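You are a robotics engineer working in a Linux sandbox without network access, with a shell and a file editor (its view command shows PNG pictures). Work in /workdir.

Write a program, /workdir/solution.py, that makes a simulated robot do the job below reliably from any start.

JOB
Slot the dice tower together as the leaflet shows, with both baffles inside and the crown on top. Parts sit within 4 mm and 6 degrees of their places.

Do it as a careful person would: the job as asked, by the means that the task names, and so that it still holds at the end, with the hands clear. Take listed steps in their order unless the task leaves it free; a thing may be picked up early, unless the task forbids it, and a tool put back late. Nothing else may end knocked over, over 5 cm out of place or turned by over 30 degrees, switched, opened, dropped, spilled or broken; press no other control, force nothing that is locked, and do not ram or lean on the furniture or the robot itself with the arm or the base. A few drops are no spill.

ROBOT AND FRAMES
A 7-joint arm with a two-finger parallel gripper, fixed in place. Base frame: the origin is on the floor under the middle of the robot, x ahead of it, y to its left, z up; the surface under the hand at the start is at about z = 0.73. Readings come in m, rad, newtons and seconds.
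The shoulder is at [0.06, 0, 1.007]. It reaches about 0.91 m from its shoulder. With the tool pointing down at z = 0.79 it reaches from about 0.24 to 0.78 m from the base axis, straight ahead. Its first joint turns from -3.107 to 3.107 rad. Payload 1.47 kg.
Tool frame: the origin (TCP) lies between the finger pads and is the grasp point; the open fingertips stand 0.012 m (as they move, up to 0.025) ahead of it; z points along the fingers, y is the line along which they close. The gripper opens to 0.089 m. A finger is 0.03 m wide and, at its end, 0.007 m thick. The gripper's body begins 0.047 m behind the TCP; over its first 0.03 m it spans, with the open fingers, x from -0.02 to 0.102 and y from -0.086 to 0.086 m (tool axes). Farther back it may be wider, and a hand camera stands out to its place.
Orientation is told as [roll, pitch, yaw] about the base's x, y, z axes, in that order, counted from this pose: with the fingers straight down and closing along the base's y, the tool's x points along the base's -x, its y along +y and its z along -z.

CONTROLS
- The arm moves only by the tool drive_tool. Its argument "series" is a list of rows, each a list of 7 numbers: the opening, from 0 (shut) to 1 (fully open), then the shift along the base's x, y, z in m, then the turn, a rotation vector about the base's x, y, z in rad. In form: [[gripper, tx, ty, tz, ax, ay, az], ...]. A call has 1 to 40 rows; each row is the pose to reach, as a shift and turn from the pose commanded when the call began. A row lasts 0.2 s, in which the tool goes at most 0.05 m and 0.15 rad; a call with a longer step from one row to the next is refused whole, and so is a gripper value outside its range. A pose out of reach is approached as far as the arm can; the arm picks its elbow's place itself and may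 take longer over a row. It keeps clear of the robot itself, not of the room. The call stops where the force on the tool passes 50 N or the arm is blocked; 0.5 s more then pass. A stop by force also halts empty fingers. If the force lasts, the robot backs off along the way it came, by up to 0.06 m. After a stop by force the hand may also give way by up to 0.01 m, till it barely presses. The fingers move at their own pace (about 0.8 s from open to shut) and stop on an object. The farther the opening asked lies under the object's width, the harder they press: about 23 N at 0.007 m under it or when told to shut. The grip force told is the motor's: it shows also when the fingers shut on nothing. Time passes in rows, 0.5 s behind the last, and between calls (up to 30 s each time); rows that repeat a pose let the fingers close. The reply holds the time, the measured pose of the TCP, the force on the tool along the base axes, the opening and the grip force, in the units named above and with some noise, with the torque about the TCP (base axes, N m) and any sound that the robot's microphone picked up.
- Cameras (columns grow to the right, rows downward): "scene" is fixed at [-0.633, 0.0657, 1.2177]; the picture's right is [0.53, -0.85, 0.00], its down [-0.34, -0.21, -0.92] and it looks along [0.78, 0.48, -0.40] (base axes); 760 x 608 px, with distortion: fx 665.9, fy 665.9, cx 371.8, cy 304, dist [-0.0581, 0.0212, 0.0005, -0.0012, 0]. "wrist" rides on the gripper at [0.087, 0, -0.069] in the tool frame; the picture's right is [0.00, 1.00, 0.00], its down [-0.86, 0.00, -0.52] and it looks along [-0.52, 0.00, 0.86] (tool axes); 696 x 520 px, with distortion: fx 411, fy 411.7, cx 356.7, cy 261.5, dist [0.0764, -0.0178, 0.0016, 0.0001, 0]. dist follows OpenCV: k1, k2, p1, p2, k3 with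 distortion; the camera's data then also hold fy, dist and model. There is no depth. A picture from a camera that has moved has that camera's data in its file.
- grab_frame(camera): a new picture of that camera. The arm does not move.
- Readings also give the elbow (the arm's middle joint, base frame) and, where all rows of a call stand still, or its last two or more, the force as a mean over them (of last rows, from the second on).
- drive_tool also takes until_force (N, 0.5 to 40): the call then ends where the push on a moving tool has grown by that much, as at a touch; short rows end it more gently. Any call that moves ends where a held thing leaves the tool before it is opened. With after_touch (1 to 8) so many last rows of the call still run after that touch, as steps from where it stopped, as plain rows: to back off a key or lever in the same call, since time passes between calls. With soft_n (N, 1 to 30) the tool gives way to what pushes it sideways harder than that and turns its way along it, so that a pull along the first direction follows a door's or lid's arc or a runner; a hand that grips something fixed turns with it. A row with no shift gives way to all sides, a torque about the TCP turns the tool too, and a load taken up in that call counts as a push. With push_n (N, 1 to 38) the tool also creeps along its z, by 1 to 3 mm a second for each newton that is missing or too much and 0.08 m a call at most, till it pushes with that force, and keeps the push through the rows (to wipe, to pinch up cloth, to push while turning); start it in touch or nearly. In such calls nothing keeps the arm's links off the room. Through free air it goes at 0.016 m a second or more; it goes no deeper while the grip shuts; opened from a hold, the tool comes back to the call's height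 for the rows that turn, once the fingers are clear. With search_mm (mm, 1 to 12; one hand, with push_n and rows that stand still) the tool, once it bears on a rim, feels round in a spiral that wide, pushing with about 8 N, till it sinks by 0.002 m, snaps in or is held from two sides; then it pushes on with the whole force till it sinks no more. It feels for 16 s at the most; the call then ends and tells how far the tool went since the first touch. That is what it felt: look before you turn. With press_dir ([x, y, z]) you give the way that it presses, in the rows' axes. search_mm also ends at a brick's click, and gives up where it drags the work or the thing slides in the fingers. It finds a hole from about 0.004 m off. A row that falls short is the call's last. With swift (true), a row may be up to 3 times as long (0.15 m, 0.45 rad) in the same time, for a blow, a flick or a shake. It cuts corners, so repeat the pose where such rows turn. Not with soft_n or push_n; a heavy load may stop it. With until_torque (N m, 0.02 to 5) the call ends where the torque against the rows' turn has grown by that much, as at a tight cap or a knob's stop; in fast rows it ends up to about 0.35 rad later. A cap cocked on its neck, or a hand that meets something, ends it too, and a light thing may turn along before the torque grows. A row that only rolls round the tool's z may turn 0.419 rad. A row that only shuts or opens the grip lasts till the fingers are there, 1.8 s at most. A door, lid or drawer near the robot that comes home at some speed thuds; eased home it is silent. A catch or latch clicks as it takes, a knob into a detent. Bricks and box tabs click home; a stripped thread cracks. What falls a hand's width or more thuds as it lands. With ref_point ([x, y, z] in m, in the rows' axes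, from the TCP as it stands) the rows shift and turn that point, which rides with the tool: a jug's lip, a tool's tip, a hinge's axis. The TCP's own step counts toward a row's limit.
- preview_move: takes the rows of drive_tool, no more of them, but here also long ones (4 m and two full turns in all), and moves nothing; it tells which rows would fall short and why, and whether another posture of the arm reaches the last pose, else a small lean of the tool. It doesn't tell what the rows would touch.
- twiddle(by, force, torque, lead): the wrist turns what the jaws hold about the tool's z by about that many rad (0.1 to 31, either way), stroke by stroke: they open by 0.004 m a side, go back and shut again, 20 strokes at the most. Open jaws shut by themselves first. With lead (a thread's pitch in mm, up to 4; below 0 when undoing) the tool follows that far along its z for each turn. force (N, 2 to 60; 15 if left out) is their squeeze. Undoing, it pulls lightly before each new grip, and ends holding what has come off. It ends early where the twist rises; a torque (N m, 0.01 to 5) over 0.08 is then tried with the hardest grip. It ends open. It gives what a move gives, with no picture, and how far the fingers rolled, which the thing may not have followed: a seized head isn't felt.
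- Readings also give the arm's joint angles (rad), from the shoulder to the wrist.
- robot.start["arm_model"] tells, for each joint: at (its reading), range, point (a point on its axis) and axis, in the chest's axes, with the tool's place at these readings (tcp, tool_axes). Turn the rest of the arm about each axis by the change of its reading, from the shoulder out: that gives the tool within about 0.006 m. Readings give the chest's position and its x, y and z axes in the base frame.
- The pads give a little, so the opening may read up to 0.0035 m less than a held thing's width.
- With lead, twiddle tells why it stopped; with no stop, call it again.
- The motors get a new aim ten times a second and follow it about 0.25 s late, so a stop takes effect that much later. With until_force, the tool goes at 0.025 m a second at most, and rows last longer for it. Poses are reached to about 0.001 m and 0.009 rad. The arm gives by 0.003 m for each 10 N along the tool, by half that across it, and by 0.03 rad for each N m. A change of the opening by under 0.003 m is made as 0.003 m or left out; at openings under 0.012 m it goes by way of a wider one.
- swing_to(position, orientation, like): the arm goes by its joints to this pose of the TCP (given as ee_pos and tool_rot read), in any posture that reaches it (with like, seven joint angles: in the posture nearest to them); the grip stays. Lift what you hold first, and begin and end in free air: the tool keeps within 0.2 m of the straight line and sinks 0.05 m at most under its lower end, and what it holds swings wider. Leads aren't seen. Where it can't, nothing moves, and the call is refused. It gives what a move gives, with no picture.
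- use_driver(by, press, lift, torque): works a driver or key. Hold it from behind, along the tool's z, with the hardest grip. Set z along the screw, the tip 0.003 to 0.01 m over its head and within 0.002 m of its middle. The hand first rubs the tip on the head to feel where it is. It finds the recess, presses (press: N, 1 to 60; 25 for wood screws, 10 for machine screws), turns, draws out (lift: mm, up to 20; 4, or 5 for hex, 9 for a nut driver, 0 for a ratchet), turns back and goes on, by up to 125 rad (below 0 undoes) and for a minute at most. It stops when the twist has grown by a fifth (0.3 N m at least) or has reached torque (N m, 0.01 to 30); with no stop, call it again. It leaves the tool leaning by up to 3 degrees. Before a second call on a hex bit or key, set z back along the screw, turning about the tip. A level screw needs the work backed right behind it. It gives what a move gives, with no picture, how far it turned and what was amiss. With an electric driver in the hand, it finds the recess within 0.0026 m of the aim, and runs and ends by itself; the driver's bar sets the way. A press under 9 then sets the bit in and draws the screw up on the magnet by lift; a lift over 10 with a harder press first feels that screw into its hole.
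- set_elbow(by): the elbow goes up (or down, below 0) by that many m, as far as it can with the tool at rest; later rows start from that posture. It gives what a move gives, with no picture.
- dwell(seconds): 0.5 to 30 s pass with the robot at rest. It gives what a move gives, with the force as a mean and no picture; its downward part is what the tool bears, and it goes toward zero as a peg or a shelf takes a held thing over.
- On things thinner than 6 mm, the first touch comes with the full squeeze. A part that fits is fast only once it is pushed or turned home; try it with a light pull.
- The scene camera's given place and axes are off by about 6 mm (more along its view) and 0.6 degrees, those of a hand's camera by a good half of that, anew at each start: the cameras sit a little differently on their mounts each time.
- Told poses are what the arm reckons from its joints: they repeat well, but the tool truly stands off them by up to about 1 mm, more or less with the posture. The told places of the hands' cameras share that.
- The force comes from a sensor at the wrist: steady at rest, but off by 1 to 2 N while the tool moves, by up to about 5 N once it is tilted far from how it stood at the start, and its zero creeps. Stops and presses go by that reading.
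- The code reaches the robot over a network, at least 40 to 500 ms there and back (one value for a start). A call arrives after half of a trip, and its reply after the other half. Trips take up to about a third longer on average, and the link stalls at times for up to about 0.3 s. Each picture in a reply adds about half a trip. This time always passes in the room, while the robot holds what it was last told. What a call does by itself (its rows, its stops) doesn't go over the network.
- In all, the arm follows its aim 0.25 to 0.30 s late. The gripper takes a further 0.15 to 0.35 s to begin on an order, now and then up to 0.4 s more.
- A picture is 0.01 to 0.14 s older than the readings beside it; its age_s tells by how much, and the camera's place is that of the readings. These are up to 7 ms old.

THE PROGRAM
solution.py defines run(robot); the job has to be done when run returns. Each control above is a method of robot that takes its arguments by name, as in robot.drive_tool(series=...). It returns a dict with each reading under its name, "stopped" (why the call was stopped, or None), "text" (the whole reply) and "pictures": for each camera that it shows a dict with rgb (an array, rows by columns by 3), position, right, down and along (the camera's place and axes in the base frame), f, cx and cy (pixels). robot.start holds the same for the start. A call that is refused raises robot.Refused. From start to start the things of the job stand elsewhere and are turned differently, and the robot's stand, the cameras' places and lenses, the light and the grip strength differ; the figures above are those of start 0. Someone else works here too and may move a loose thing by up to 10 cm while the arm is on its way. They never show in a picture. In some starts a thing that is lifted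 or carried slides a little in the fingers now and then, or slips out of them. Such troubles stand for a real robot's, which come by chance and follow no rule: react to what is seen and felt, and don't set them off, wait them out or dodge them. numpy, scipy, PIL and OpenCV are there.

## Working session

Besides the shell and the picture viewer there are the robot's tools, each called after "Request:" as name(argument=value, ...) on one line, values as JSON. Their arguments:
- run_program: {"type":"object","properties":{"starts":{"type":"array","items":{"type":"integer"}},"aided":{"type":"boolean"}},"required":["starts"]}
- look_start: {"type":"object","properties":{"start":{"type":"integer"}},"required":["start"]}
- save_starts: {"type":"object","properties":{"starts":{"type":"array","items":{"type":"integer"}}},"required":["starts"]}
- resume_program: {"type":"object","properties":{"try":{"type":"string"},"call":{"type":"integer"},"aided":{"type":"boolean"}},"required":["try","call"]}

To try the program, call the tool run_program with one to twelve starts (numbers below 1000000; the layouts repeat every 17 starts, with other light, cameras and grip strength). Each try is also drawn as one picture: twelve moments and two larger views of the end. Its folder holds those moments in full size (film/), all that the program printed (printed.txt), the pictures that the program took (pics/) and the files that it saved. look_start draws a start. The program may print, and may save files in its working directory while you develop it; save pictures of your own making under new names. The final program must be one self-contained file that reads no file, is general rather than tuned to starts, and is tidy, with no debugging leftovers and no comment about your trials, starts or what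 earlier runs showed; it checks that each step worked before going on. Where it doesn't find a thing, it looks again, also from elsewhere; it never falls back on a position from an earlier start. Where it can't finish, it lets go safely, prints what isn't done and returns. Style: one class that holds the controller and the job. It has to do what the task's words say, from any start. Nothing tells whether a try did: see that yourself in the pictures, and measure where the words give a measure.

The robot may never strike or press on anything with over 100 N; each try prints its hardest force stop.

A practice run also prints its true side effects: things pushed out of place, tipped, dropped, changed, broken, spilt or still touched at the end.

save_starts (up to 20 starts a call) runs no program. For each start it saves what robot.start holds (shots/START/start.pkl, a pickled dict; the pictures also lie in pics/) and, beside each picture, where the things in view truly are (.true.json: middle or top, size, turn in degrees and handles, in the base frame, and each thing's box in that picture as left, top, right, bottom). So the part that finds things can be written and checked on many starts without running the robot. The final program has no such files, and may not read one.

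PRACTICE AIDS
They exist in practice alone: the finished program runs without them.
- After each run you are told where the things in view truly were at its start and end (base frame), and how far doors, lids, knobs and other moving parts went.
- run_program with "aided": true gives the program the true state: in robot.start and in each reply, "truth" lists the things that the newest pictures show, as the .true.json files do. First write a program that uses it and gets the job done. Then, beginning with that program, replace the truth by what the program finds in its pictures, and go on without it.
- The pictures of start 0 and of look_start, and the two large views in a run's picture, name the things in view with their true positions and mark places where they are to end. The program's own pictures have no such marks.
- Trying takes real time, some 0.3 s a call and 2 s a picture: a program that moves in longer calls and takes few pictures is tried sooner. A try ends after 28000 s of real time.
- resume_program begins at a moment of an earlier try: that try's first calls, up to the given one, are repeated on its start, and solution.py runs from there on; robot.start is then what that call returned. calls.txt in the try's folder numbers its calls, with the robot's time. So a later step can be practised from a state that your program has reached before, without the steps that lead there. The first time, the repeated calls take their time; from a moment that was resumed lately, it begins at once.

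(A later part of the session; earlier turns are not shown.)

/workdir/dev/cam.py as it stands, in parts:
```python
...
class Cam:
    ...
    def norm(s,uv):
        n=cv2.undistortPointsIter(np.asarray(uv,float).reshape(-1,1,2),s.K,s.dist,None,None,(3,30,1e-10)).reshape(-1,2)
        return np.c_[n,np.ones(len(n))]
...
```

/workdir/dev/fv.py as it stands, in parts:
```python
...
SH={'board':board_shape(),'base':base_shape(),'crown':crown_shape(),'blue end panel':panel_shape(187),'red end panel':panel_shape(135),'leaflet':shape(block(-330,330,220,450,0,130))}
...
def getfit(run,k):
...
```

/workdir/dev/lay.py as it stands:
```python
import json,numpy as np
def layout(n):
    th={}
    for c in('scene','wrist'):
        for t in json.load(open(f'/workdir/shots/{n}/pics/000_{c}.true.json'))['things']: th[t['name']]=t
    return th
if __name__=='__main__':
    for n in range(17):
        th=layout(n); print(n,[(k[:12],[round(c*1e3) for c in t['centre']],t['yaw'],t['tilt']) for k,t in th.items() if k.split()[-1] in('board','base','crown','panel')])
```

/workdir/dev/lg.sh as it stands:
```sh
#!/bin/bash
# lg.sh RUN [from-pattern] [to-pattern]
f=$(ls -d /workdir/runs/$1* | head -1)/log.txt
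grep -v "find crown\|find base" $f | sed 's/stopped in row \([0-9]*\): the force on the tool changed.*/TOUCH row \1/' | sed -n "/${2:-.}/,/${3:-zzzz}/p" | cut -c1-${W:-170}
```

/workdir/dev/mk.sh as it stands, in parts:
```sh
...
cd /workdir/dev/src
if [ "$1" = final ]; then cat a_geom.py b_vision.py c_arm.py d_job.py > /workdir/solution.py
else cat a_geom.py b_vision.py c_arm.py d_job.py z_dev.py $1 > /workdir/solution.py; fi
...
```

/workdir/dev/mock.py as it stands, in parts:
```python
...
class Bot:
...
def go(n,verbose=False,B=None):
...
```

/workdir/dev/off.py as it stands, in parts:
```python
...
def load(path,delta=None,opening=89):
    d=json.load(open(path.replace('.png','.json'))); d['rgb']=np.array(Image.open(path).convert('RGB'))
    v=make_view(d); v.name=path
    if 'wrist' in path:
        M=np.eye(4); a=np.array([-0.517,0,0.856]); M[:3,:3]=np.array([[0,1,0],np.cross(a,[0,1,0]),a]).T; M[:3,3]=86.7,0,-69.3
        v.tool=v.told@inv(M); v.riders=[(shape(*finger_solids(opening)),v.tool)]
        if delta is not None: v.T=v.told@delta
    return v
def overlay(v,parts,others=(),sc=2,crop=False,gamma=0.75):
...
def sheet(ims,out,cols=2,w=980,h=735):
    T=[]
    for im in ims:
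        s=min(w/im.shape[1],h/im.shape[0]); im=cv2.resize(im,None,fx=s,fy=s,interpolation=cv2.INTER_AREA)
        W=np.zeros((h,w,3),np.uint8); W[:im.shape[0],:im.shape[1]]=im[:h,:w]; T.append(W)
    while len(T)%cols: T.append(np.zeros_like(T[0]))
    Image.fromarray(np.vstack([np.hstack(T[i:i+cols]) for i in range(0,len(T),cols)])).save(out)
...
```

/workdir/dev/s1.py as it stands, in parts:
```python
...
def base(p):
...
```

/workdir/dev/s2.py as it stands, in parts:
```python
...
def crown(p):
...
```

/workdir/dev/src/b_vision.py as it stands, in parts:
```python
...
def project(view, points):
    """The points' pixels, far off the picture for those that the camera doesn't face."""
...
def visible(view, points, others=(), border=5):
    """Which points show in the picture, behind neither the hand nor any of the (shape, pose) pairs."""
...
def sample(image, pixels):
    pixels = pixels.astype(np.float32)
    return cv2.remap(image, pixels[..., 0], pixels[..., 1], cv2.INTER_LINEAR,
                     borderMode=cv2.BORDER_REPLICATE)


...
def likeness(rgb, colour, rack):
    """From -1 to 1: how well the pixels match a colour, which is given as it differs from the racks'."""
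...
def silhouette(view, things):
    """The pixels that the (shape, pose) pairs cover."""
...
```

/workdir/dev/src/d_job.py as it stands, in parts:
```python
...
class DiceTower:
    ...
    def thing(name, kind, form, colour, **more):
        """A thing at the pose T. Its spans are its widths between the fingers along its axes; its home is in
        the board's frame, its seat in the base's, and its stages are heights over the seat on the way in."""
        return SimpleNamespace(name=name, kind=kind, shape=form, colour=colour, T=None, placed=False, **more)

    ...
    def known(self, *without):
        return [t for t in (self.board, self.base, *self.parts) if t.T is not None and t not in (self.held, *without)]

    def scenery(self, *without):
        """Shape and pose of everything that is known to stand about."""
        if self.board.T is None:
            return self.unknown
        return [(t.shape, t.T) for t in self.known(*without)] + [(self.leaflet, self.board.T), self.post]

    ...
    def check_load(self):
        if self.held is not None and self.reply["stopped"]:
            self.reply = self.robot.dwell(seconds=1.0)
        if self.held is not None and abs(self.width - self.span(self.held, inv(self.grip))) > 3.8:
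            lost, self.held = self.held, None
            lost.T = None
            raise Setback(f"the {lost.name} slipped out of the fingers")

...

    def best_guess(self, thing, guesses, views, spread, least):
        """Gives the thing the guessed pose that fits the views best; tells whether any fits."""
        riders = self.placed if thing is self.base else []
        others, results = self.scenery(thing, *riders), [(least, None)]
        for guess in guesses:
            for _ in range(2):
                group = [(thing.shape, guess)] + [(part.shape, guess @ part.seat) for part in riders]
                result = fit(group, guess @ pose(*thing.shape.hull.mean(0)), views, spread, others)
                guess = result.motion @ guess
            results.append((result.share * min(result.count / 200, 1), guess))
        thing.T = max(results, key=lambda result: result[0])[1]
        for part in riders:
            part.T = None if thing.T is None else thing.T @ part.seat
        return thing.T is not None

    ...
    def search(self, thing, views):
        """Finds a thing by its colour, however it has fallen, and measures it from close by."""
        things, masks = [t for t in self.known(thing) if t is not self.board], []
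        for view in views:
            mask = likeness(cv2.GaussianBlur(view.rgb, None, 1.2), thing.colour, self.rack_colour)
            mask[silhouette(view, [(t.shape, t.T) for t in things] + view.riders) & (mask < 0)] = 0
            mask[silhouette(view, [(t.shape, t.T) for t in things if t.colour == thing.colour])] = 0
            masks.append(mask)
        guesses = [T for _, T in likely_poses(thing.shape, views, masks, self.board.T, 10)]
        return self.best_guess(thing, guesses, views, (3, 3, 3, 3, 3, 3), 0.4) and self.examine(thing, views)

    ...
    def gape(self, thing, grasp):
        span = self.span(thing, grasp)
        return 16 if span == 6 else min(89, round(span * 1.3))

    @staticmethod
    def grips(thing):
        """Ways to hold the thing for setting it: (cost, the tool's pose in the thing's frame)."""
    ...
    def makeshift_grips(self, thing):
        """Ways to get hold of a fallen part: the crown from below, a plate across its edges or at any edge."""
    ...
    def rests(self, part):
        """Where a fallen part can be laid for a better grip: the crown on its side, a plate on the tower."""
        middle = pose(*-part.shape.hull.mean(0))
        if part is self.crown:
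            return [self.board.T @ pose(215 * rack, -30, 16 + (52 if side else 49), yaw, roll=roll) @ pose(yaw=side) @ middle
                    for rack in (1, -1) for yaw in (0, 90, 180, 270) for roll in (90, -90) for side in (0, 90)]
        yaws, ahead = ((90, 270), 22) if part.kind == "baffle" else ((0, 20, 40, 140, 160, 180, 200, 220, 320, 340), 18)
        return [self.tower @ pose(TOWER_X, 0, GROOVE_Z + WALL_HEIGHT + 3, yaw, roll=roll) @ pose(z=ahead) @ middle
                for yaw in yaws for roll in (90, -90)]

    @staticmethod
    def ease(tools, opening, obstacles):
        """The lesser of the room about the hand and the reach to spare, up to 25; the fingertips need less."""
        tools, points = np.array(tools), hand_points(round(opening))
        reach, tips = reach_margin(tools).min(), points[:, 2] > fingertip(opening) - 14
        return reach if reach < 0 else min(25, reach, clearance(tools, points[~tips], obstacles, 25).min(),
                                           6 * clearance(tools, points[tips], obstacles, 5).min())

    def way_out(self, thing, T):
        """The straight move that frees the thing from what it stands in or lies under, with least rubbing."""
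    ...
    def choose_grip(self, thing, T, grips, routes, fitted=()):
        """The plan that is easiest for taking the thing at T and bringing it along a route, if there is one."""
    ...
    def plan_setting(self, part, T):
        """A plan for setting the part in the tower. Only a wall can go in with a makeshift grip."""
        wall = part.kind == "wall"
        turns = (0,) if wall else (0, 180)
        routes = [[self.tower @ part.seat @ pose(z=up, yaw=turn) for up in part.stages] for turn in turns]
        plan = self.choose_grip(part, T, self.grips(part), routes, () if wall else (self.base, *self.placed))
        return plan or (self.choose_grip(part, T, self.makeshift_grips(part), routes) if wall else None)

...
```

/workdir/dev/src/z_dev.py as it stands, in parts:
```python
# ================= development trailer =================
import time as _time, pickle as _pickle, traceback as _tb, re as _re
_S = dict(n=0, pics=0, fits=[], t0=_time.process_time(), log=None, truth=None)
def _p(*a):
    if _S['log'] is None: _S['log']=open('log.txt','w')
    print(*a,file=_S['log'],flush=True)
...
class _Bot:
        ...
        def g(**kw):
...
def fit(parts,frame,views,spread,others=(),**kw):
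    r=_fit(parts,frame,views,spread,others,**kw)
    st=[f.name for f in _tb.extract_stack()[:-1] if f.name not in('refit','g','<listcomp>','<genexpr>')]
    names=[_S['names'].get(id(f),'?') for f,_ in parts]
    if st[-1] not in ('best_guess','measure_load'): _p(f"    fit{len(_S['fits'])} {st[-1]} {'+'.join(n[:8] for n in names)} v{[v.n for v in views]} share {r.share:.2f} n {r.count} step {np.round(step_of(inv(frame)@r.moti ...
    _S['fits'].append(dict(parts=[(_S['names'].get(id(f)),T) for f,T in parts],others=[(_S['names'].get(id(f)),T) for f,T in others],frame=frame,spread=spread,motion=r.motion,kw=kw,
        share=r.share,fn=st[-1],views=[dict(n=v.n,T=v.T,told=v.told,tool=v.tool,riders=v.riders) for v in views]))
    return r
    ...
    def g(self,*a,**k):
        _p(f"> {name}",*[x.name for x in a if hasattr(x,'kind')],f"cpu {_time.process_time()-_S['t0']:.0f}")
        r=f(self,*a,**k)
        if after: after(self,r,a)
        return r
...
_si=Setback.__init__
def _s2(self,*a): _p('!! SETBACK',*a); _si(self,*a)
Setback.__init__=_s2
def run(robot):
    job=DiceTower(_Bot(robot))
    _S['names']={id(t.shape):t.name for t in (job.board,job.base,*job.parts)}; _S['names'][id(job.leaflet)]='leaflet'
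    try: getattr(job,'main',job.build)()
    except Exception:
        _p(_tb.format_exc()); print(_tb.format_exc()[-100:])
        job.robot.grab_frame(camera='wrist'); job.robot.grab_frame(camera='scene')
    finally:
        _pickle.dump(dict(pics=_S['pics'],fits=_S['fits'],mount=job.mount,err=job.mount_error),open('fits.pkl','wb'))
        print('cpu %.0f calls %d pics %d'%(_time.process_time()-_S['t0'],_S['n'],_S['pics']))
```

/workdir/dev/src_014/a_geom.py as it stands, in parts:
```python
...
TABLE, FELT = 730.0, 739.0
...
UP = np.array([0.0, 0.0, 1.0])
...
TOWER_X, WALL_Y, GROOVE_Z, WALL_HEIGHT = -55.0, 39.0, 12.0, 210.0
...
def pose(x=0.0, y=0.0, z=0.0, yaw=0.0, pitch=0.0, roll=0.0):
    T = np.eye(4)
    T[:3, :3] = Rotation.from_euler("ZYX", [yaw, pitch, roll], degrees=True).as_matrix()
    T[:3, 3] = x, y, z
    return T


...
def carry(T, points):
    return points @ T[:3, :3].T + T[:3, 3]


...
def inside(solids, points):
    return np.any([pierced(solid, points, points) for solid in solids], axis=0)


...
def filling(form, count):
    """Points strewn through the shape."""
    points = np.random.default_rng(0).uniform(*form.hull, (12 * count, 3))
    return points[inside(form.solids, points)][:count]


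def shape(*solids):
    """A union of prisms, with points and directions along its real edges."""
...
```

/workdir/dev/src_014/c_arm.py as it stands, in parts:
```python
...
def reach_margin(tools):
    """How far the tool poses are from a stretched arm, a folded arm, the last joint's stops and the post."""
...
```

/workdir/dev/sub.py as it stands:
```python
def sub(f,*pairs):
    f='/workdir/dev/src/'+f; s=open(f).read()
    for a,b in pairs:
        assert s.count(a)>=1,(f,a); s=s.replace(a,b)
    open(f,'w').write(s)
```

Request:
run_program(starts=[25,27,29,30], aided=true)

```text
start 25: the program ran to its end; ended at 1633 s after 553 calls; force stops 0; side effects: none; picture: runs/016_start25/film.png
truly, at the start (base frame, m): dice tower base middle [0.083, 0.525, 0.772], turned 107.0 degrees; slotted side wall middle [-0.157, 0.575, 0.844], turned 0.0 degrees; slotted side wall middle [0.273, 0.575, 0.844], turned 0.0 degrees; yellow baffle middle [-0.157, 0.393, 0.76], turned 0.0 degrees; yellow baffle middle [0.273, 0.393, 0.76], turned 0.0 degrees; blue end panel middle [-0.157, 0.505, 0.832], turned 0.0 degrees; red end panel middle [0.273, 0.505, 0.806], turned 0.0 degrees; tower crown middle [0.063, 0.323, 0.755], turned 19.0 degrees; green felt board middle [0.058, 0.495, 0.742], turned 0.0 degrees
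truly, at the end (base frame, m): dice tower base middle [0.079, 0.516, 0.772], turned 166.0 degrees; slotted side wall middle [0.124, 0.465, 0.856], turned 166.0 degrees; slotted side wall middle [0.142, 0.541, 0.856], turned 166.0 degrees; yellow baffle middle [0.121, 0.506, 0.839], turned 166.0 degrees; yellow baffle middle [0.145, 0.5, 0.887], turned 166.0 degrees; blue end panel middle [0.167, 0.495, 0.867], turned 166.0 degrees; red end panel middle [0.099, 0.511, 0.893], turned -14.0 degrees; tower crown middle [0.133, 0.502, 0.964], turned 166.0 degrees; green felt board middle [0.058, 0.495, 0.742], turned 0.0 degrees; dice tower leaflet middle [0.17, 0.807, 0.863], turned 1.0 degrees; blue card deck middle [0.458, 0.58, 0.739], turned 4.0 degrees; red mailer left inner wall middle [0.477, 0.402, 0.731], turned to 0.0 degrees (shut 90.0, open 0.0)
truly, parts that move: red mailer left inner wall turns from 90 (shut) to 0 (open) degrees: 0 at the start, 0 to 0 on the way, 0 at the end; red mailer left lid wing turns from 90 (shut) to 0 (open) degrees: 0 at the start, 0 to 0 on the way, 0 at the end; red mailer left wall top turns from 90 (shut) to 0 (open) degrees: 0 at the start, 0 to 0 on the way, 0 at the end; red mailer left back ear turns from 90 (shut) to 0 (open) degrees: 0 at the start, 0 to 0 on the way, 0 at the end; red mailer left outer wall turns from 90 (shut) to 0 (open) degrees: -0 at the start, -0 to -0 on the way, -0 at the end; red mailer left front ear turns from 90 (shut) to 0 (open) degrees: -0 at the start, -0 to -0 on the way, -0 at the end; red mailer lid turns from 90 (shut) to 0 (open) degrees: -0 at the start, -0 to -0 on the way, -0 at the end
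Setback: the upper baffle slipped out of the fingers
Setback: the lower baffle slipped out of the fingers
Setback: the red end panel slipped out of the fingers
solution.py:1454: UserWarning: Gimbal lock detected. Setting third angle to zero since it is not possible to uniquely determine all angles.
  r=f(self,*a,**k)
Setback: the crown slipped out of the fingers
The dice tower is complete.
cpu 322 calls 553 pics 172

start 27: the program ran to its end; ended at 1776 s after 527 calls; force stops 0; side effects: none; picture: runs/016_start27/film.png
truly, at the start (base frame, m): dice tower base middle [0.43, 0.489, 0.772], turned -45.0 degrees; slotted side wall middle [0.296, 0.659, 0.844], turned -45.0 degrees; slotted side wall middle [0.6, 0.355, 0.844], turned -45.0 degrees; yellow baffle middle [0.167, 0.53, 0.76], turned -45.0 degrees; yellow baffle middle [0.471, 0.226, 0.76], turned -45.0 degrees; blue end panel middle [0.246, 0.61, 0.832], turned -45.0 degrees; red end panel middle [0.55, 0.305, 0.806], turned -45.0 degrees; tower crown middle [0.288, 0.29, 0.754], turned -145.0 degrees; red mailer left inner wall middle [0.621, 0.089, 0.731], turned to 0.0 degrees (shut 90.0, open 0.0); green felt board middle [0.391, 0.45, 0.742], turned -45.0 degrees; red mailer left wall top middle [0.647, 0.063, 0.731], turned to 0.0 degrees (shut 90.0, open 0.0)
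truly, at the end (base frame, m): dice tower base middle [0.378, 0.414, 0.772], turned -31.0 degrees; slotted side wall middle [0.351, 0.476, 0.856], turned -31.0 degrees; slotted side wall middle [0.31, 0.409, 0.856], turned -31.0 degrees; yellow baffle middle [0.321, 0.449, 0.887], turned 149.0 degrees; yellow baffle middle [0.472, 0.226, 0.758], turned 42.0 degrees; blue end panel middle [0.246, 0.609, 0.832], turned -45.0 degrees; red end panel middle [0.55, 0.306, 0.806], turned -45.0 degrees; tower crown middle [0.288, 0.29, 0.754], turned -145.0 degrees
truly, parts that move: red mailer left inner wall turns from 90 (shut) to 0 (open) degrees: 0 at the start, 0 to 0 on the way, 0 at the end; red mailer left wall top turns from 90 (shut) to 0 (open) degrees: 0 at the start, 0 to 0 on the way, 0 at the end; red mailer left lid wing turns from 90 (shut) to 0 (open) degrees: 0 at the start, 0 to 0 on the way, 0 at the end; red mailer left back ear turns from 90 (shut) to 0 (open) degrees: 0 at the start, 0 to 0 on the way, 0 at the end; red mailer left outer wall turns from 90 (shut) to 0 (open) degrees: -0 at the start, -0 to -0 on the way, -0 at the end; red mailer left front ear turns from 90 (shut) to 0 (open) degrees: -0 at the start, -0 to -0 on the way, -0 at the end; red mailer front wall turns from 90 (shut) to 0 (open) degrees: 0 at the start, 0 to 0 on the way, 0 at the end
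Setback: the upper baffle slipped out of the fingers
Setback: the lower baffle slipped out of the fingers
Setback: the lower baffle can't be taken where it lies
Setback: the lower baffle can't be taken where it lies
Setback: the lower baffle can't be taken where it lies
Setback: the lower baffle can't be taken where it lies
Setback: the lower baffle can't be taken where it lies
Setback: the lower baffle can't be taken where it lies
Setback: the lower baffle can't be taken where it lies
Setback: the lower baffle can't be taken where it lies
Setback: the lower baffle can't be taken where it lies
Setback: the lower baffle can't be taken where it lies
Setback: the lower baffle can't be taken where it lies
Setback: the lower baffle can't be taken where it lies
Not done: the lower baffle isn't set; the blue end panel isn't set; the red end panel isn't set; the crown isn't set
cpu 596 calls 527 pics 198

start 29: the program ran to its end; ended at 1788 s after 521 calls; force stops 0; side effects: none; picture: runs/016_start29/film.png
truly, at the start (base frame, m): dice tower base middle [0.031, 0.626, 0.772], turned -3.0 degrees; slotted side wall middle [-0.183, 0.661, 0.844], turned -3.0 degrees; slotted side wall middle [0.247, 0.641, 0.844], turned -3.0 degrees; yellow baffle middle [-0.191, 0.479, 0.76], turned -3.0 degrees; yellow baffle middle [0.238, 0.459, 0.76], turned -3.0 degrees; blue end panel middle [-0.186, 0.591, 0.832], turned -3.0 degrees; red end panel middle [0.244, 0.571, 0.806], turned -3.0 degrees; tower crown middle [-0.001, 0.437, 0.755], turned 138.0 degrees; green felt board middle [0.028, 0.571, 0.742], turned -3.0 degrees
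truly, at the end (base frame, m): dice tower base middle [0.048, 0.61, 0.772], turned 178.0 degrees; slotted side wall middle [0.102, 0.569, 0.856], turned 178.0 degrees; slotted side wall middle [0.105, 0.647, 0.856], turned 178.0 degrees; yellow baffle middle [-0.191, 0.479, 0.76], turned -3.0 degrees; yellow baffle middle [0.218, 0.48, 0.758], turned -173.0 degrees; blue end panel middle [-0.186, 0.591, 0.832], turned -3.0 degrees; red end panel middle [0.244, 0.571, 0.806], turned -3.0 degrees; tower crown middle [-0.001, 0.437, 0.755], turned 138.0 degrees; green felt board middle [0.029, 0.571, 0.742], turned -3.0 degrees; dice tower leaflet middle [0.046, 0.899, 0.863], turned 4.0 degrees
truly, parts that move: red mailer left inner wall turns from 90 (shut) to 0 (open) degrees: 0 at the start, 0 to 0 on the way, 0 at the end; red mailer left wall top turns from 90 (shut) to 0 (open) degrees: 0 at the start, 0 to 0 on the way, 0 at the end; red mailer left outer wall turns from 90 (shut) to 0 (open) degrees: -0 at the start, -0 to -0 on the way, -0 at the end; red mailer left back ear turns from 90 (shut) to 0 (open) degrees: 0 at the start, 0 to 0 on the way, 0 at the end; red mailer left lid wing turns from 90 (shut) to 0 (open) degrees: 0 at the start, 0 to 0 on the way, 0 at the end; red mailer left front ear turns from 90 (shut) to 0 (open) degrees: -0 at the start, -0 to -0 on the way, -0 at the end
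Setback: the upper baffle slipped out of the fingers
Setback: the upper baffle can't be taken where it lies
Setback: the upper baffle can't be taken where it lies
Setback: the upper baffle can't be taken where it lies
Setback: the upper baffle can't be taken where it lies
Setback: the upper baffle can't be taken where it lies
Setback: the upper baffle can't be taken where it lies
Setback: the upper baffle can't be taken where it lies
Setback: the upper baffle can't be taken where it lies
Setback: the upper baffle can't be taken where it lies
Setback: the upper baffle can't be taken where it lies
Setback: the upper baffle can't be taken where it lies
Setback: the upper baffle can't be taken where it lies
Setback: the upper baffle can't be taken where it lies
Not done: the upper baffle isn't set; the lower baffle isn't set; the blue end panel isn't set; the red end panel isn't set; the crown isn't set
cpu 573 calls 521 pics 184

start 30: the program ran to its end; ended at 1986 s after 569 calls; force stops 0; side effects: none; picture: runs/016_start30/film.png
truly, at the start (base frame, m): dice tower base middle [0.008, 0.65, 0.772], turned 0.0 degrees; slotted side wall middle [-0.207, 0.675, 0.844], turned 0.0 degrees; slotted side wall middle [0.223, 0.675, 0.844], turned 0.0 degrees; yellow baffle middle [-0.207, 0.493, 0.76], turned 0.0 degrees; yellow baffle middle [0.223, 0.493, 0.76], turned 0.0 degrees; blue end panel middle [-0.207, 0.605, 0.832], turned 0.0 degrees; red end panel middle [0.223, 0.605, 0.806], turned 0.0 degrees; tower crown middle [0.011, 0.456, 0.755], turned 26.0 degrees; red mailer left inner wall middle [0.427, 0.502, 0.731], turned to 0.0 degrees (shut 90.0, open 0.0); red mailer left front ear middle [0.512, 0.411, 0.731], turned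 to -0.0 degrees (shut 90.0, open 0.0); red mailer left wall top middle [0.463, 0.502, 0.731], turned to 0.0 degrees (shut 90.0, open 0.0); red mailer left outer wall middle [0.501, 0.502, 0.731], turned to -0.0 degrees (shut 90.0, open 0.0)
truly, at the end (base frame, m): dice tower base middle [0.023, 0.619, 0.772], turned -180.0 degrees; slotted side wall middle [0.078, 0.58, 0.856], turned -180.0 degrees; slotted side wall middle [0.078, 0.659, 0.856], turned 180.0 degrees; yellow baffle middle [-0.077, 0.496, 0.742], turned 147.0 degrees; yellow baffle middle [0.09, 0.62, 0.887], turned 180.0 degrees; blue end panel middle [-0.204, 0.605, 0.833], turned 0.0 degrees; red end panel middle [0.223, 0.605, 0.806], turned 0.0 degrees; tower crown middle [0.012, 0.455, 0.755], turned 27.0 degrees; green felt board middle [0.008, 0.595, 0.742], turned 0.0 degrees
truly, parts that move: red mailer left inner wall turns from 90 (shut) to 0 (open) degrees: 0 at the start, 0 to 0 on the way, 0 at the end; red mailer left front ear turns from 90 (shut) to 0 (open) degrees: -0 at the start, -0 to -0 on the way, -0 at the end; red mailer left wall top turns from 90 (shut) to 0 (open) degrees: 0 at the start, 0 to 0 on the way, 0 at the end; red mailer left outer wall turns from 90 (shut) to 0 (open) degrees: -0 at the start, -0 to -0 on the way, -0 at the end; red mailer left back ear turns from 90 (shut) to 0 (open) degrees: 0 at the start, 0 to 0 on the way, 0 at the end; red mailer left lid wing turns from 90 (shut) to 0 (open) degrees: 0 at the start, 0 to 0 on the way, 0 at the end
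Setback: the upper baffle slipped out of the fingers
Setback: the upper baffle can't be taken where it lies
Setback: the upper baffle wasn't found
Setback: the lower baffle slipped out of the fingers
Setback: the lower baffle can't be taken where it lies
Setback: the lower baffle can't be taken where it lies
Setback: the lower baffle can't be taken where it lies
Setback: the lower baffle can't be taken where it lies
Setback: the lower baffle can't be taken where it lies
Setback: the lower baffle can't be taken where it lies
Setback: the lower baffle can't be taken where it lies
Setback: the lower baffle can't be taken where it lies
Setback: the lower baffle can't be taken where it lies
Setback: the lower baffle can't be taken where it lies
Not done: the lower baffle isn't set; the blue end panel isn't set; the red end panel isn't set; the crown isn't set
cpu 630 calls 569 pics 199
```

```bash
cd /workdir/dev; python3 br.py 016 | sed 's/\(!!the [a-z ]*can.t be taken where it lies!!\).*\1/\1.../' | cut -c1-800; for r in 27 29 30; do grep -m3 -A0 "guess .* baffle.*" ../runs/016_start$r/log.txt >/dev/null; W=200 ./lg.sh 016_start$r "> search" "can't be taken" | grep "guess .*baffle\|base \[\|board \[" | tail -5; done
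```

```text
016_start25 SURVEY SET_DOWN |firsid |secsid off:second[0.7,5.5,0.8] STRAIGHTENsecsid |uppbaf DROP(upper [186, -105, 84]) !!the upper baffle slipped out of the fingers!! PUT_BACK SURVEY SEARCHuppbaf |uppbaf |lowbaf DROP(lower [-188, -112, 97]) !!the lower baffle slipped out of the fingers!! PUT_BACK SURVEY SEARCHlowbaf |lowbaf RETRIEVElowbaf SET_DOWN |bluend DROP(blue [-201, 13, 142]) slide(0,-32,-0°) off:second[0.3,6.0,0.3] STRAIGHTENsecsid |redend DROP(red [199, 28, 214]) !!the red end panel slipped out of the fingers!! PUT_BACK SURVEY SEARCHredend |redend RETRIEVEredend SET_DOWN off:first[0.2,-2.9,-0.7] |cro DROP(crown [4, -173, 79]) !!the crown slipped out of the fingers!! PUT_BACK SURVEY off:first[0.4,-3.4,-0.3] STRAIGHTENfirsid |cro END 7 max 2.0 t1632
016_start27 SURVEY SET_DOWN |firsid |secsid |uppbaf DROP(upper [-216, -100, 59]) !!the upper baffle slipped out of the fingers!! PUT_BACK SURVEY SEARCHuppbaf |uppbaf |lowbaf DROP(lower [197, -96, 66]) !!the lower baffle slipped out of the fingers!! PUT_BACK SURVEY SEARCHlowbaf |lowbaf RETRIEVElowbaf !!the lower baffle can't be taken where it lies!!... PUT_BACK PUT_BACK END 3 max 1.7 t1776
016_start29 SURVEY SET_DOWN |firsid |secsid |uppbaf DROP(upper [201, -98, 93]) !!the upper baffle slipped out of the fingers!! PUT_BACK SURVEY SEARCHuppbaf |uppbaf RETRIEVEuppbaf !!the upper baffle can't be taken where it lies!!... PUT_BACK PUT_BACK END 2 max 0.5 t1788
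016_start30 SURVEY SET_DOWN |firsid |secsid |uppbaf DROP(upper [215, -102, 58]) !!the upper baffle slipped out of the fingers!! PUT_BACK SURVEY SEARCHuppbaf |uppbaf RETRIEVEuppbaf !!the upper baffle can't be taken where it lies!! PUT_BACK SURVEY SEARCHuppbaf !!the upper baffle wasn't found!! PUT_BACK SURVEY SEARCHuppbaf |uppbaf |lowbaf DROP(lower [-119, -108, 179]) !!the lower baffle slipped out of the fingers!! PUT_BACK SURVEY SEARCHlowbaf |lowbaf RETRIEVElowbaf !!the lower baffle can't be taken where it lies!!... PUT_BACK PUT_BACK END 3 max 1.4 t1986
     guess lower baffle fit343.. 77 42 43 78 -> [488.9, 210.9, 757.7, -132.2, -0.0, -77.8]
      board [393.2, 449.0, 738.7, -45.0, -0.0, -0.0]
      base [378.5, 414.1, 739.3, -30.9, -0.0, 0.0]
      board [393.2, 449.0, 738.7, -45.0, -0.0, -0.0]
      base [378.9, 414.1, 739.0, -30.9, -0.0, 0.0]
     guess lower baffle fit224.. 81 -> [-190.8, 479.6, 779.9, 87.4, 0.2, -0.0]
      board [31.3, 571.5, 738.8, -2.6, -0.0, 0.0]
      base [48.9, 610.3, 739.4, 177.7, 0.1, -0.1]
      board [31.3, 571.5, 738.8, -2.6, -0.0, 0.0]
      base [49.1, 610.4, 739.1, 177.8, 0.1, -0.1]
     guess lower baffle fit501.. 75 47 46 75 -> [-58.4, 486.2, 740.2, 63.4, -0.8, 89.3]
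      board [11.0, 595.1, 737.1, -0.0, -0.1, -0.1]
      base [23.8, 619.8, 737.8, -179.9, 0.2, 0.0]
      board [11.0, 595.1, 737.1, -0.0, -0.1, -0.1]
      base [23.7, 619.9, 737.6, -179.8, 0.2, 0.0]
```

View /workdir/runs/016_start25/film.png

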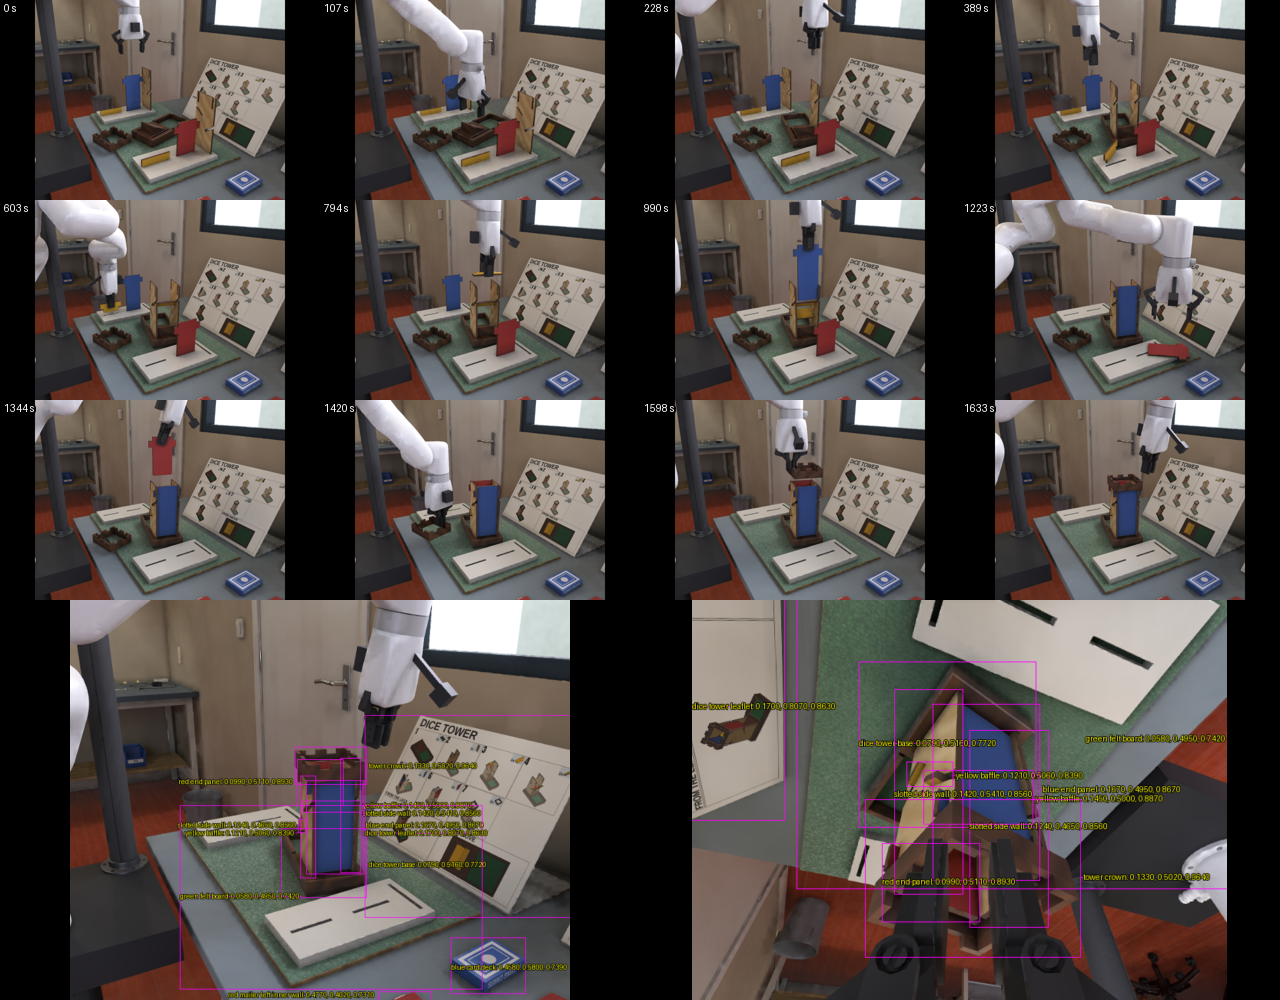

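```bash
cd /workdir/dev; python3 - <<'E'
s=open('src/z_dev.py').read()
s=s.replace('''def _s2(self,*a): _p('!! SETBACK',*a); _si(self,*a)''','''def _s2(self,*a):
    _p('!! SETBACK',*a); _si(self,*a); j=_S.get('job')
    if j:
        _S.setdefault('states',[]).append(dict(why=a,tower=j.tower,things={t.name:(t.T,t.placed,getattr(t,'seat',None)) for t in (j.board,j.base,*j.parts)}))
        _pickle.dump(_S['states'],open('states.pkl','wb'))''')
s=s.replace("    job=DiceTower(_Bot(robot))\n","    job=_S['job']=DiceTower(_Bot(robot))\n").replace("import time as _time,","import warnings; warnings.simplefilter('ignore')\nimport time as _time,")
open('src/z_dev.py','w').write(s)
E
cat > pl.py <<'E'
# offline planning on hand-made or saved states
import sys; sys.argv,ARGS=sys.argv[:1],sys.argv[1:]
exec(open('/workdir/dev/mock.py').read().split("def go(")[0])
import glob
def show(T): return np.round(np.r_[T[:3,3],Rotation.from_matrix(T[:3,:3]).as_euler('ZYX',degrees=True)]).astype(int).tolist()
def make(board,base,placed,crown=None):
    j=DiceTower(Bot(0)); j.board.T=pose(*board); j.base.T=j.tower=pose(*base)
    j.crown.T=pose(*crown) if crown else j.board.T@pose(0,-130)
    for i,p in enumerate(j.parts):
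        p.placed=i<placed
        if p.placed: p.T=j.base.T@p.seat
        elif p is not j.crown: p.T=j.board.T@p.home
    return j
def saved(run,k):
    s=pickle.load(open(glob.glob(f'/workdir/runs/{run}*')[0]+'/states.pkl','rb'))[k]; j=DiceTower(Bot(0)); j.tower=s['tower']
    for t in (j.board,j.base,*j.parts):
        t.T,t.placed,seat=s['things'][t.name]
        if seat is not None: t.seat=seat
    return j
E
cat > p1.py <<'E'
exec(open('/workdir/dev/pl.py').read())
for j,i,T in ((make((393.2,449,738.7,-45),(378.9,414.1,739,-30.9),3,(288,290,739,-145)),3,pose(488.9,210.9,757.7,-132.2,0,-77.8)),
              (make((11,595,737.1,0),(23.7,619.9,737.6,180),3,(12,455,739,27)),3,pose(-58.4,486.2,740.2,63.4,-0.8,89.3)),
              (make((31.3,571.5,738.8,-2.6),(49.1,610.4,739.1,177.8),2,(0,437,739,138)),2,pose(218,480,758,-173,0,90)@pose(z=21))):
    p=j.parts[i]; p.T=T
    print('rests',[(j.plan_setting(p,R) or SimpleNamespace(cost=0)).cost for R in j.rests(p)])
    here=j.scenery(p); out=j.way_out(p,T); print('out',out[:3,3].round())
    E=[(j.ease([T@g@pose(z=-b) for b in (0,25,60)]+[out@T@g],j.gape(p,g),here),c) for c,g in j.makeshift_grips(p)]
    print('best taking',np.round(sorted(E)[-5:],1).tolist())
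    for R in j.rests(p):
        print('  rest',show(R),[ (round(reach_margin(R@g)),round(j.ease([R@g@pose(z=-b) for b in (0,25,60)],16,here))) for c,g in j.grips(p)])
E
python3 p1.py 2>&1 | grep -v Warn
```

```text
rests [np.float32(22.500008), np.float32(25.482971), np.float32(25.482971), np.float32(22.500008)]
out [ 0.  0. 30.]
best taking [[-11.4, 52.0], [-5.0, 15.0], [-5.0, 15.0], [-4.7, 14.5], [-4.7, 14.5]]
  rest [369, 420, 964, 59, 0, 90] [(-13, -13), (113, 20)]
  rest [295, 464, 964, 59, 0, -90] [(-13, -13), (119, 16)]
  rest [295, 464, 964, -121, 0, 90] [(119, 16), (-13, -13)]
  rest [369, 420, 964, -121, 0, -90] [(113, 20), (-13, -13)]
rests [0, 0, 0, 0]
out [ 0.  0. 35.]
best taking [[-2.9, 37.0], [-1.2, 7.5], [-1.2, 7.5], [2.9, 45.0], [2.9, 45.0]]
  rest [36, 620, 963, -90, 0, 90] [(38, -2), (-16, -16)]
  rest [122, 620, 963, -90, 0, -90] [(21, -11), (-16, -16)]
  rest [122, 620, 963, 90, 0, 90] [(-16, -16), (21, -11)]
  rest [36, 620, 963, 90, 0, -90] [(-16, -16), (38, -2)]
rests [0, 0, 0, 0]
out [ 0.  0. 35.]
best taking [[11.4, 30.0], [11.4, 30.0], [11.4, 37.5], [14.0, 22.5], [14.0, 22.5]]
  rest [61, 610, 964, -92, 0, 90] [(49, -3), (-16, -16)]
  rest [147, 607, 964, -92, 0, -90] [(29, -4), (-16, -16)]
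  rest [147, 607, 964, 88, 0, 90] [(-16, -16), (29, -4)]
  rest [61, 610, 964, 88, 0, -90] [(-16, -16), (49, -3)]
```

```bash
cd /workdir/dev; grep "guess lower\|guess upper" ../runs/016_start27/log.txt | cut -c1-130 | sed -n 5,14p;  grep "guess upper" ../runs/016_start30/log.txt | cut -c1-130 | head -12; grep "truth" ../runs/016_start30/log.txt | grep -o "('yellow baff'[^)]*)" | tail -12 | paste -sd' '; cat > t5.py <<'E'
exec(open('/workdir/dev/fv.py').read().split("if __name__")[0])
f=getfit('016_start27',350); form,T=f['parts'][0]; T=f['motion']@T; mid=form.hull.mean(0)
print(len(f['views']),f['share'],show(T))
G=pose(472,226,758,-132.2,0,-90)@pose(*-mid); r=fit([(form,G)],G@pose(*mid),f['views'],(2,2,2,2,2,2),f['others']); print(r.share,r.count,show(r.motion@G))
sheet([overlay(v,[(form,X)],f['others'],sc=4,crop=True) for X in (T,r.motion@G) for v in f['views'][-2:]],'/workdir/pics/a.png',4,450,450)
E
python3 t5.py
```

```text
     guess upper baffle fit216.. 73 47 48 73 -> [168.3, 530.6, 779.9, 45.0, 0.1, -0.4]
     guess lower baffle fit224.. 89 -> [471.7, 226.0, 780.9, 44.8, -0.1, -0.8]
     guess lower baffle fit323..  -> None
     guess lower baffle fit323.. 85 85 87 50 43 43 76 70 72 86 -> [489.4, 210.2, 756.6, 47.7, 0.4, 77.5]
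     guess lower baffle fit343.. 77 42 43 78 -> [488.9, 210.9, 757.7, -132.2, -0.0, -77.8]
     guess lower baffle fit405.. 84 -> [488.4, 211.2, 758.2, -132.1, -0.1, -78.3]
     guess lower baffle fit461.. 84 -> [488.4, 211.8, 757.6, -132.2, -0.3, -78.9]
     guess lower baffle fit517.. 89 -> [488.3, 211.2, 758.6, -132.2, -0.2, -79.0]
     guess lower baffle fit573.. 83 -> [488.4, 210.7, 757.4, -132.3, -0.3, -79.7]
     guess lower baffle fit629.. 83 -> [488.7, 211.5, 757.2, -132.3, -0.4, -80.2]
     guess upper baffle fit47.. 93 -> [-207.0, 493.0, 777.8, 89.9, -0.1, 0.7]
     guess upper baffle fit196..  -> None
     guess upper baffle fit196.. 32 38 33 29 28 27 32 40 42 40 -> [71.8, 662.7, 903.4, 177.3, -30.9, 176.8]
     guess upper baffle fit216.. 35 35 52 45 -> [93.6, 661.4, 939.7, -175.9, -29.0, -7.1]
     guess upper baffle fit279.. 48 -> None
     guess upper baffle fit281.. 37 37 32 35 40 33 45 36 44 32 -> [37.9, 658.1, 909.8, 176.8, 79.9, -18.1]
     guess upper baffle fit301.. 45 49 50 47 -> None
     guess upper baffle fit354..  -> None
     guess upper baffle fit354.. 94 38 41 35 35 33 46 37 29 35 -> [223.7, 492.7, 780.5, -90.2, -0.1, 2.7]
     guess upper baffle fit374.. 90 54 54 90 -> [223.7, 492.8, 780.3, 89.9, 0.1, -2.7]
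('yellow baff', -207, 493, 760, 0.0, 0) ('yellow baff', 223, 493, 760, 0.0, 0) ('yellow baff', 223, 493, 790, 0.0, 1) ('yellow baff', 223, 493, 790, 0.0, 2) ('yellow baff', 160, 620, 936, -179.0, 55) ('yellow baff', 134, 621, 918, -179.0, 55) ('yellow baff', 134, 621, 917, -179.0, 55) ('yellow baff', 90, 620, 887, 180.0, 55) ('yellow baff', -207, 493, 790, 0.0, 0) ('yellow baff', -77, 496, 742, 147.0, 90)
10 0.7762906309751434 [488.86, 210.87, 757.68, -132.16, -0.03, -77.77]
0.8453085376162299 1183 [488.79, 211.46, 757.96, -132.15, -0.28, -91.16]
```

View /workdir/pics/a.png

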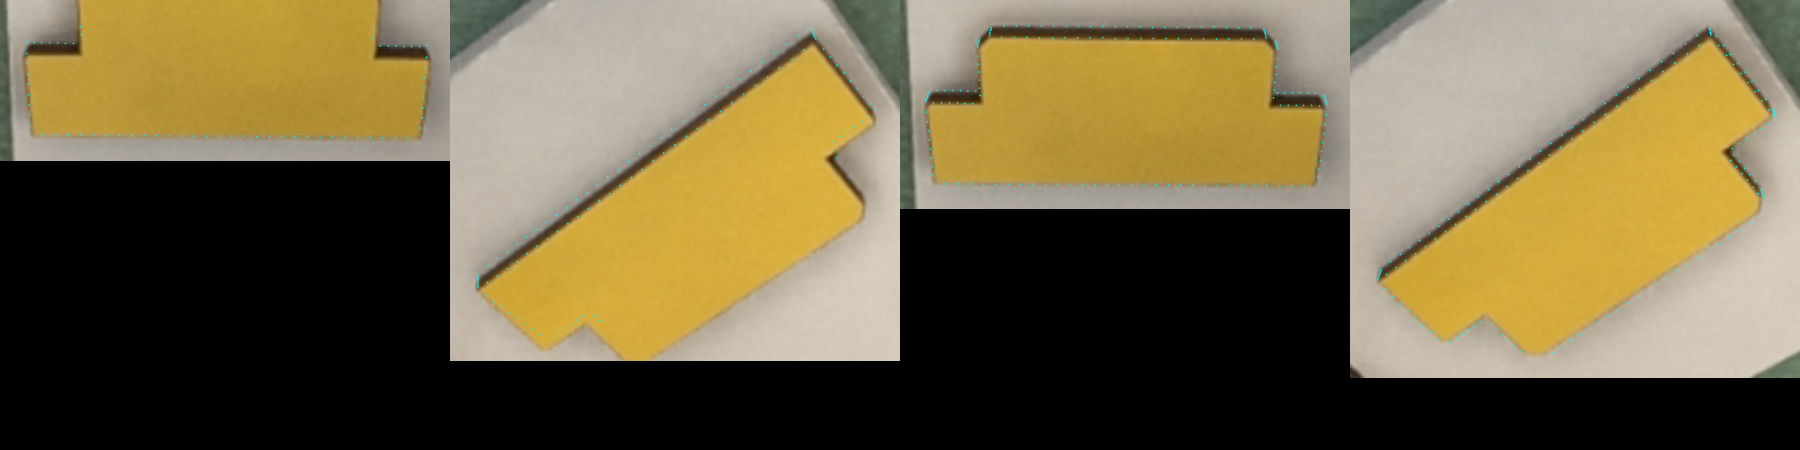

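```bash
cd /workdir/dev; cat > mk_masks.py <<'E'
exec(open('/workdir/dev/fv.py').read().split("if __name__")[0])
def rackcol(f):
    B=[T for s,T in f['others'] if s is SH['board']][0]
    racks=carry(B,np.array([[[x,y,16] for x in (-175,175) for y in range(-140,60,10)]]))
    return B,np.median(np.vstack([sample(v.rgb,project(v,racks))[0][visible(v,racks[0],f['others'])] for v in f['views']]),axis=0)
if __name__=='__main__':
    f=getfit(sys.argv[1],int(sys.argv[2])); B,rack=rackcol(f); ims=[]; print(rack)
    for v in f['views'][:8:2]:
        m=likeness(cv2.GaussianBlur(v.rgb,None,1.2),globals()[sys.argv[3]],rack)
        ims+=[v.rgb,np.dstack([((m+1)*127).astype(np.uint8)]*3)]
    sheet(ims,'/workdir/pics/a.png',4,440,330)
E
python3 mk_masks.py 016_start30 196 YELLOW
```

```text
[219. 200. 185.]
```

View /workdir/pics/a.png

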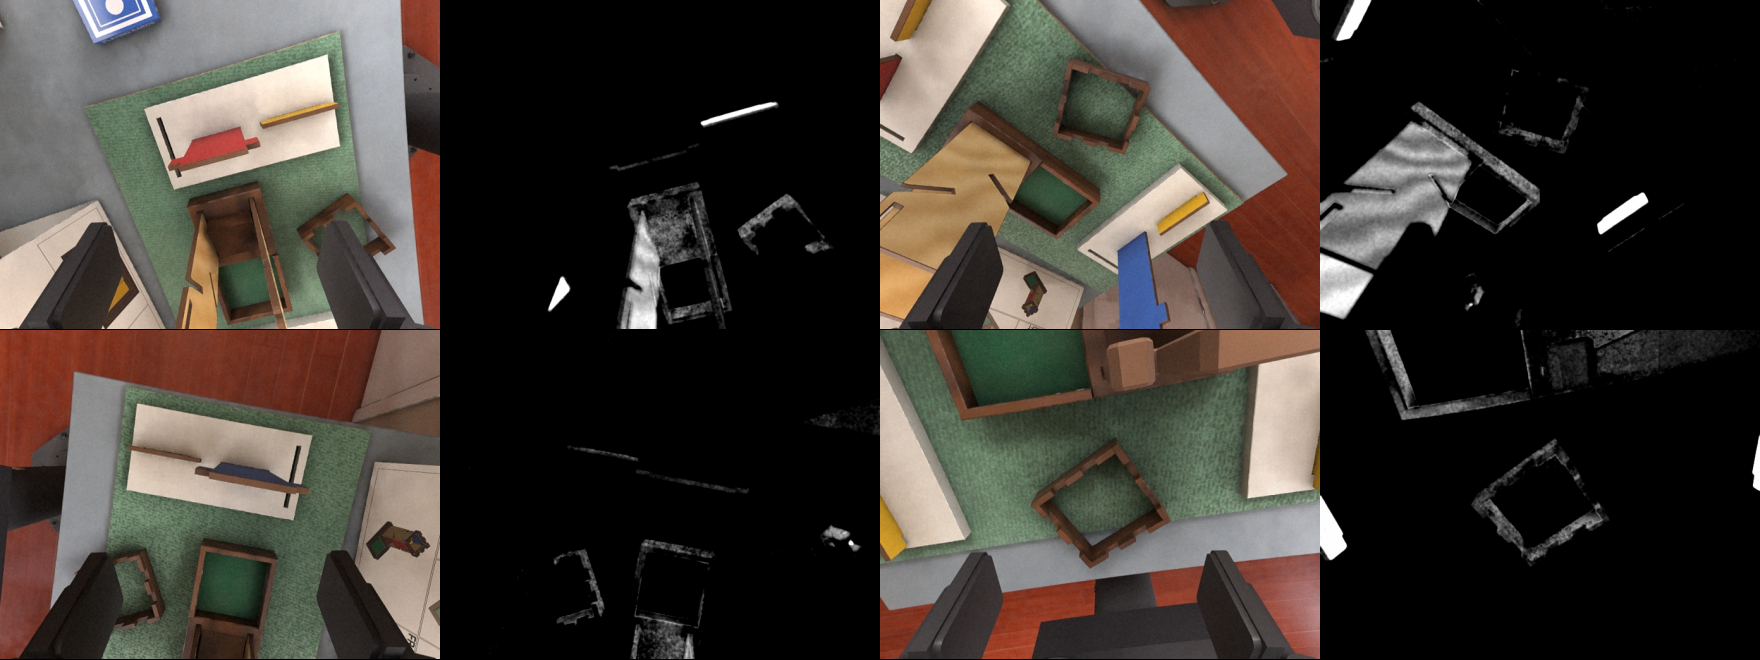

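```bash
cd /workdir/dev; python3 - <<'E'
from sub import sub
sub('d_job.py',
('''            lost, self.held = self.held, None
            lost.T = None
''','''            lost, self.held = self.held, None
'''),
('''            results.append((result.share * min(result.count / 200, 1), guess))
''','''            results.append((result.share * min(result.count / 200, 1) - self.buried(thing, guess), guess))
'''),
('''    def best_guess(self,''','''    def buried(self, thing, T):
        """How much of the thing would lie within other things at this pose, unless it stands in a slot."""
        if abs(T[2, 2]) > 0.98 and thing in self.plates or thing is self.base or thing.placed:
            return 0.0
        body = carry(T, filling(thing.shape, 200)) + 2 * UP
        within = [inside(form.solids, carry(inv(P), body)) for form, P in self.scenery(thing) if form is not self.leaflet]
        return np.any([body[:, 2] < TABLE, *within], axis=0).mean()

    def best_guess(self,'''),
('''            mask[silhouette(view, [(t.shape, t.T) for t in things if t.colour == thing.colour])] = 0
''','''            mask[silhouette(view, [(t.shape, t.T) for t in alike])] = 0
'''),
('''        things, masks = [t for t in self.known(thing) if t is not self.board], []
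''','''        things, masks = [t for t in self.known(thing) if t is not self.board], []
        alike = [t for t in things if norm(np.subtract(t.colour, thing.colour)[:2]) < 0.27]
'''),
('''        return 16 if span == 6 else min(89, round(span * 1.3))
''','''        return 16 if span == 6 else min(89, round(span) + (20 if thing is self.base else 9))
'''),
('''        yaws, ahead = ((90, 270), 22) if part.kind == "baffle" else ((0, 20, 40, 140, 160, 180, 200, 220, 320, 340), 18)
        return [self.tower @ pose(TOWER_X, 0, GROOVE_Z + WALL_HEIGHT + 3, yaw, roll=roll) @ pose(z=ahead) @ middle
                for yaw in yaws for roll in (90, -90)]
''','''        # A baffle bridges the walls with its length, a panel with its height; the edge to be gripped juts out.
        ahead, yaws = (pose(22), (60, 75, 90, 105, 120)) if part.kind == "baffle" else (pose(y=-18), (-40, -20, 0, 20, 40))
        return [self.tower @ pose(TOWER_X, 0, GROOVE_Z + WALL_HEIGHT + 3, turn) @ ahead @ pose(yaw=yaw, roll=90)
                @ pose(yaw=flip) @ middle for turn in (0, 180) for yaw in yaws for flip in (0, 180)]
'''))
E
cat > p2.py <<'E'
exec(open('/workdir/dev/pl.py').read())
rng=np.random.default_rng(int(ARGS[0]))
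L=[((393.2,449,738.7,-45),(378.9,414.1,739,-30.9),(288,290,739,-145)),((11,595,739,0),(23.7,619.9,739,180),(12,455,739,27)),((31.3,571.5,738.8,-2.6),(49.1,610.4,739.1,177.8),(0,437,739,138)),((55,455,739,-1),(71,523,739,164),(114,326,739,49))]
for b,t,c in L[int(ARGS[0])::2]:
  for i in (2,4,5):
    j=make(b,t,i,c); p=j.parts[i]; t0=time.time()
    routes=[[pose(z=35)@T,T] for T in j.rests(p) if j.plan_setting(p,T)]; res=[]
    while len(res)<14:
        x,y=rng.choice([-1,1])*rng.uniform(60,290),rng.uniform(-170,150)
        T=j.board.T@pose(x,y,3,rng.uniform(0,360),roll=rng.choice([90,-90]))@pose(*-p.shape.hull.mean(0))
        if j.buried(p,T)>0:
            T=pose(z=16)@T
            if j.buried(p,T)>0 or not(160<abs(x)<270 and -150<y<90): continue
        plan=j.choose_grip(p,T,j.makeshift_grips(p),routes)
        res.append('%d'%plan.cost if plan else 'NO(%d,%d,%d)'%(x,y,T[2,3]-739))
    print(b[:2],p.name[:5],len(routes),'routes',*res,'%.0fs'%(time.time()-t0),flush=True)
E
export OMP_NUM_THREADS=1; (python3 p2.py 0 > /tmp/m1 2>&1 & python3 p2.py 1 > /tmp/m2 2>&1; wait); cat /tmp/m1 /tmp/m2
```

```text
(393.2, 449) upper 12 routes NO(-269,24,18) 33 43 55 131 60 NO(-251,81,18) 65 NO(174,0,18) NO(-227,126,2) NO(258,143,2) NO(63,72,2) 33 63 10s
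(393.2, 449) blue  8 routes 32 47 32 32 34 32 32 32 32 52 32 51 32 32 19s
(393.2, 449) red e 4 routes NO(288,125,2) 32 32 32 32 32 32 32 32 50 32 32 32 32 14s
(31.3, 571.5) upper 6 routes 72 NO(-119,-121,2) 33 53 54 60 50 66 33 35 72 126 NO(-255,38,18) 66 8s
(31.3, 571.5) blue  8 routes 32 32 32 32 32 40 32 NO(259,-29,18) 32 32 32 38 32 32 12s
(31.3, 571.5) red e 6 routes 28 28 28 32 28 28 28 28 59 28 28 28 28 32 10s
(11, 595) upper 6 routes NO(-256,19,19) NO(-177,-6,19) NO(-248,48,19) NO(-253,62,19) NO(94,138,3) NO(254,-130,19) NO(-173,140,3) 39 55 33 NO(-254,130,3) 33 35 46 7s
(11, 595) blue  10 routes 28 32 41 32 49 28 28 28 28 32 28 28 NO(-224,138,3) 97 12s
(11, 595) red e 6 routes 36 31 28 28 47 29 28 41 28 28 28 44 28 32 11s
(55, 455) upper 10 routes NO(-125,-97,3) 46 NO(-212,126,3) NO(95,141,3) 44 NO(-245,23,19) 52 36 55 NO(167,30,19) 43 108 79 33 10s
(55, 455) blue  2 routes 32 32 32 39 32 32 32 32 32 32 32 32 32 34 9s
(55, 455) red e 6 routes 32 32 32 32 32 32 32 32 32 36 32 32 32 32 15s
```

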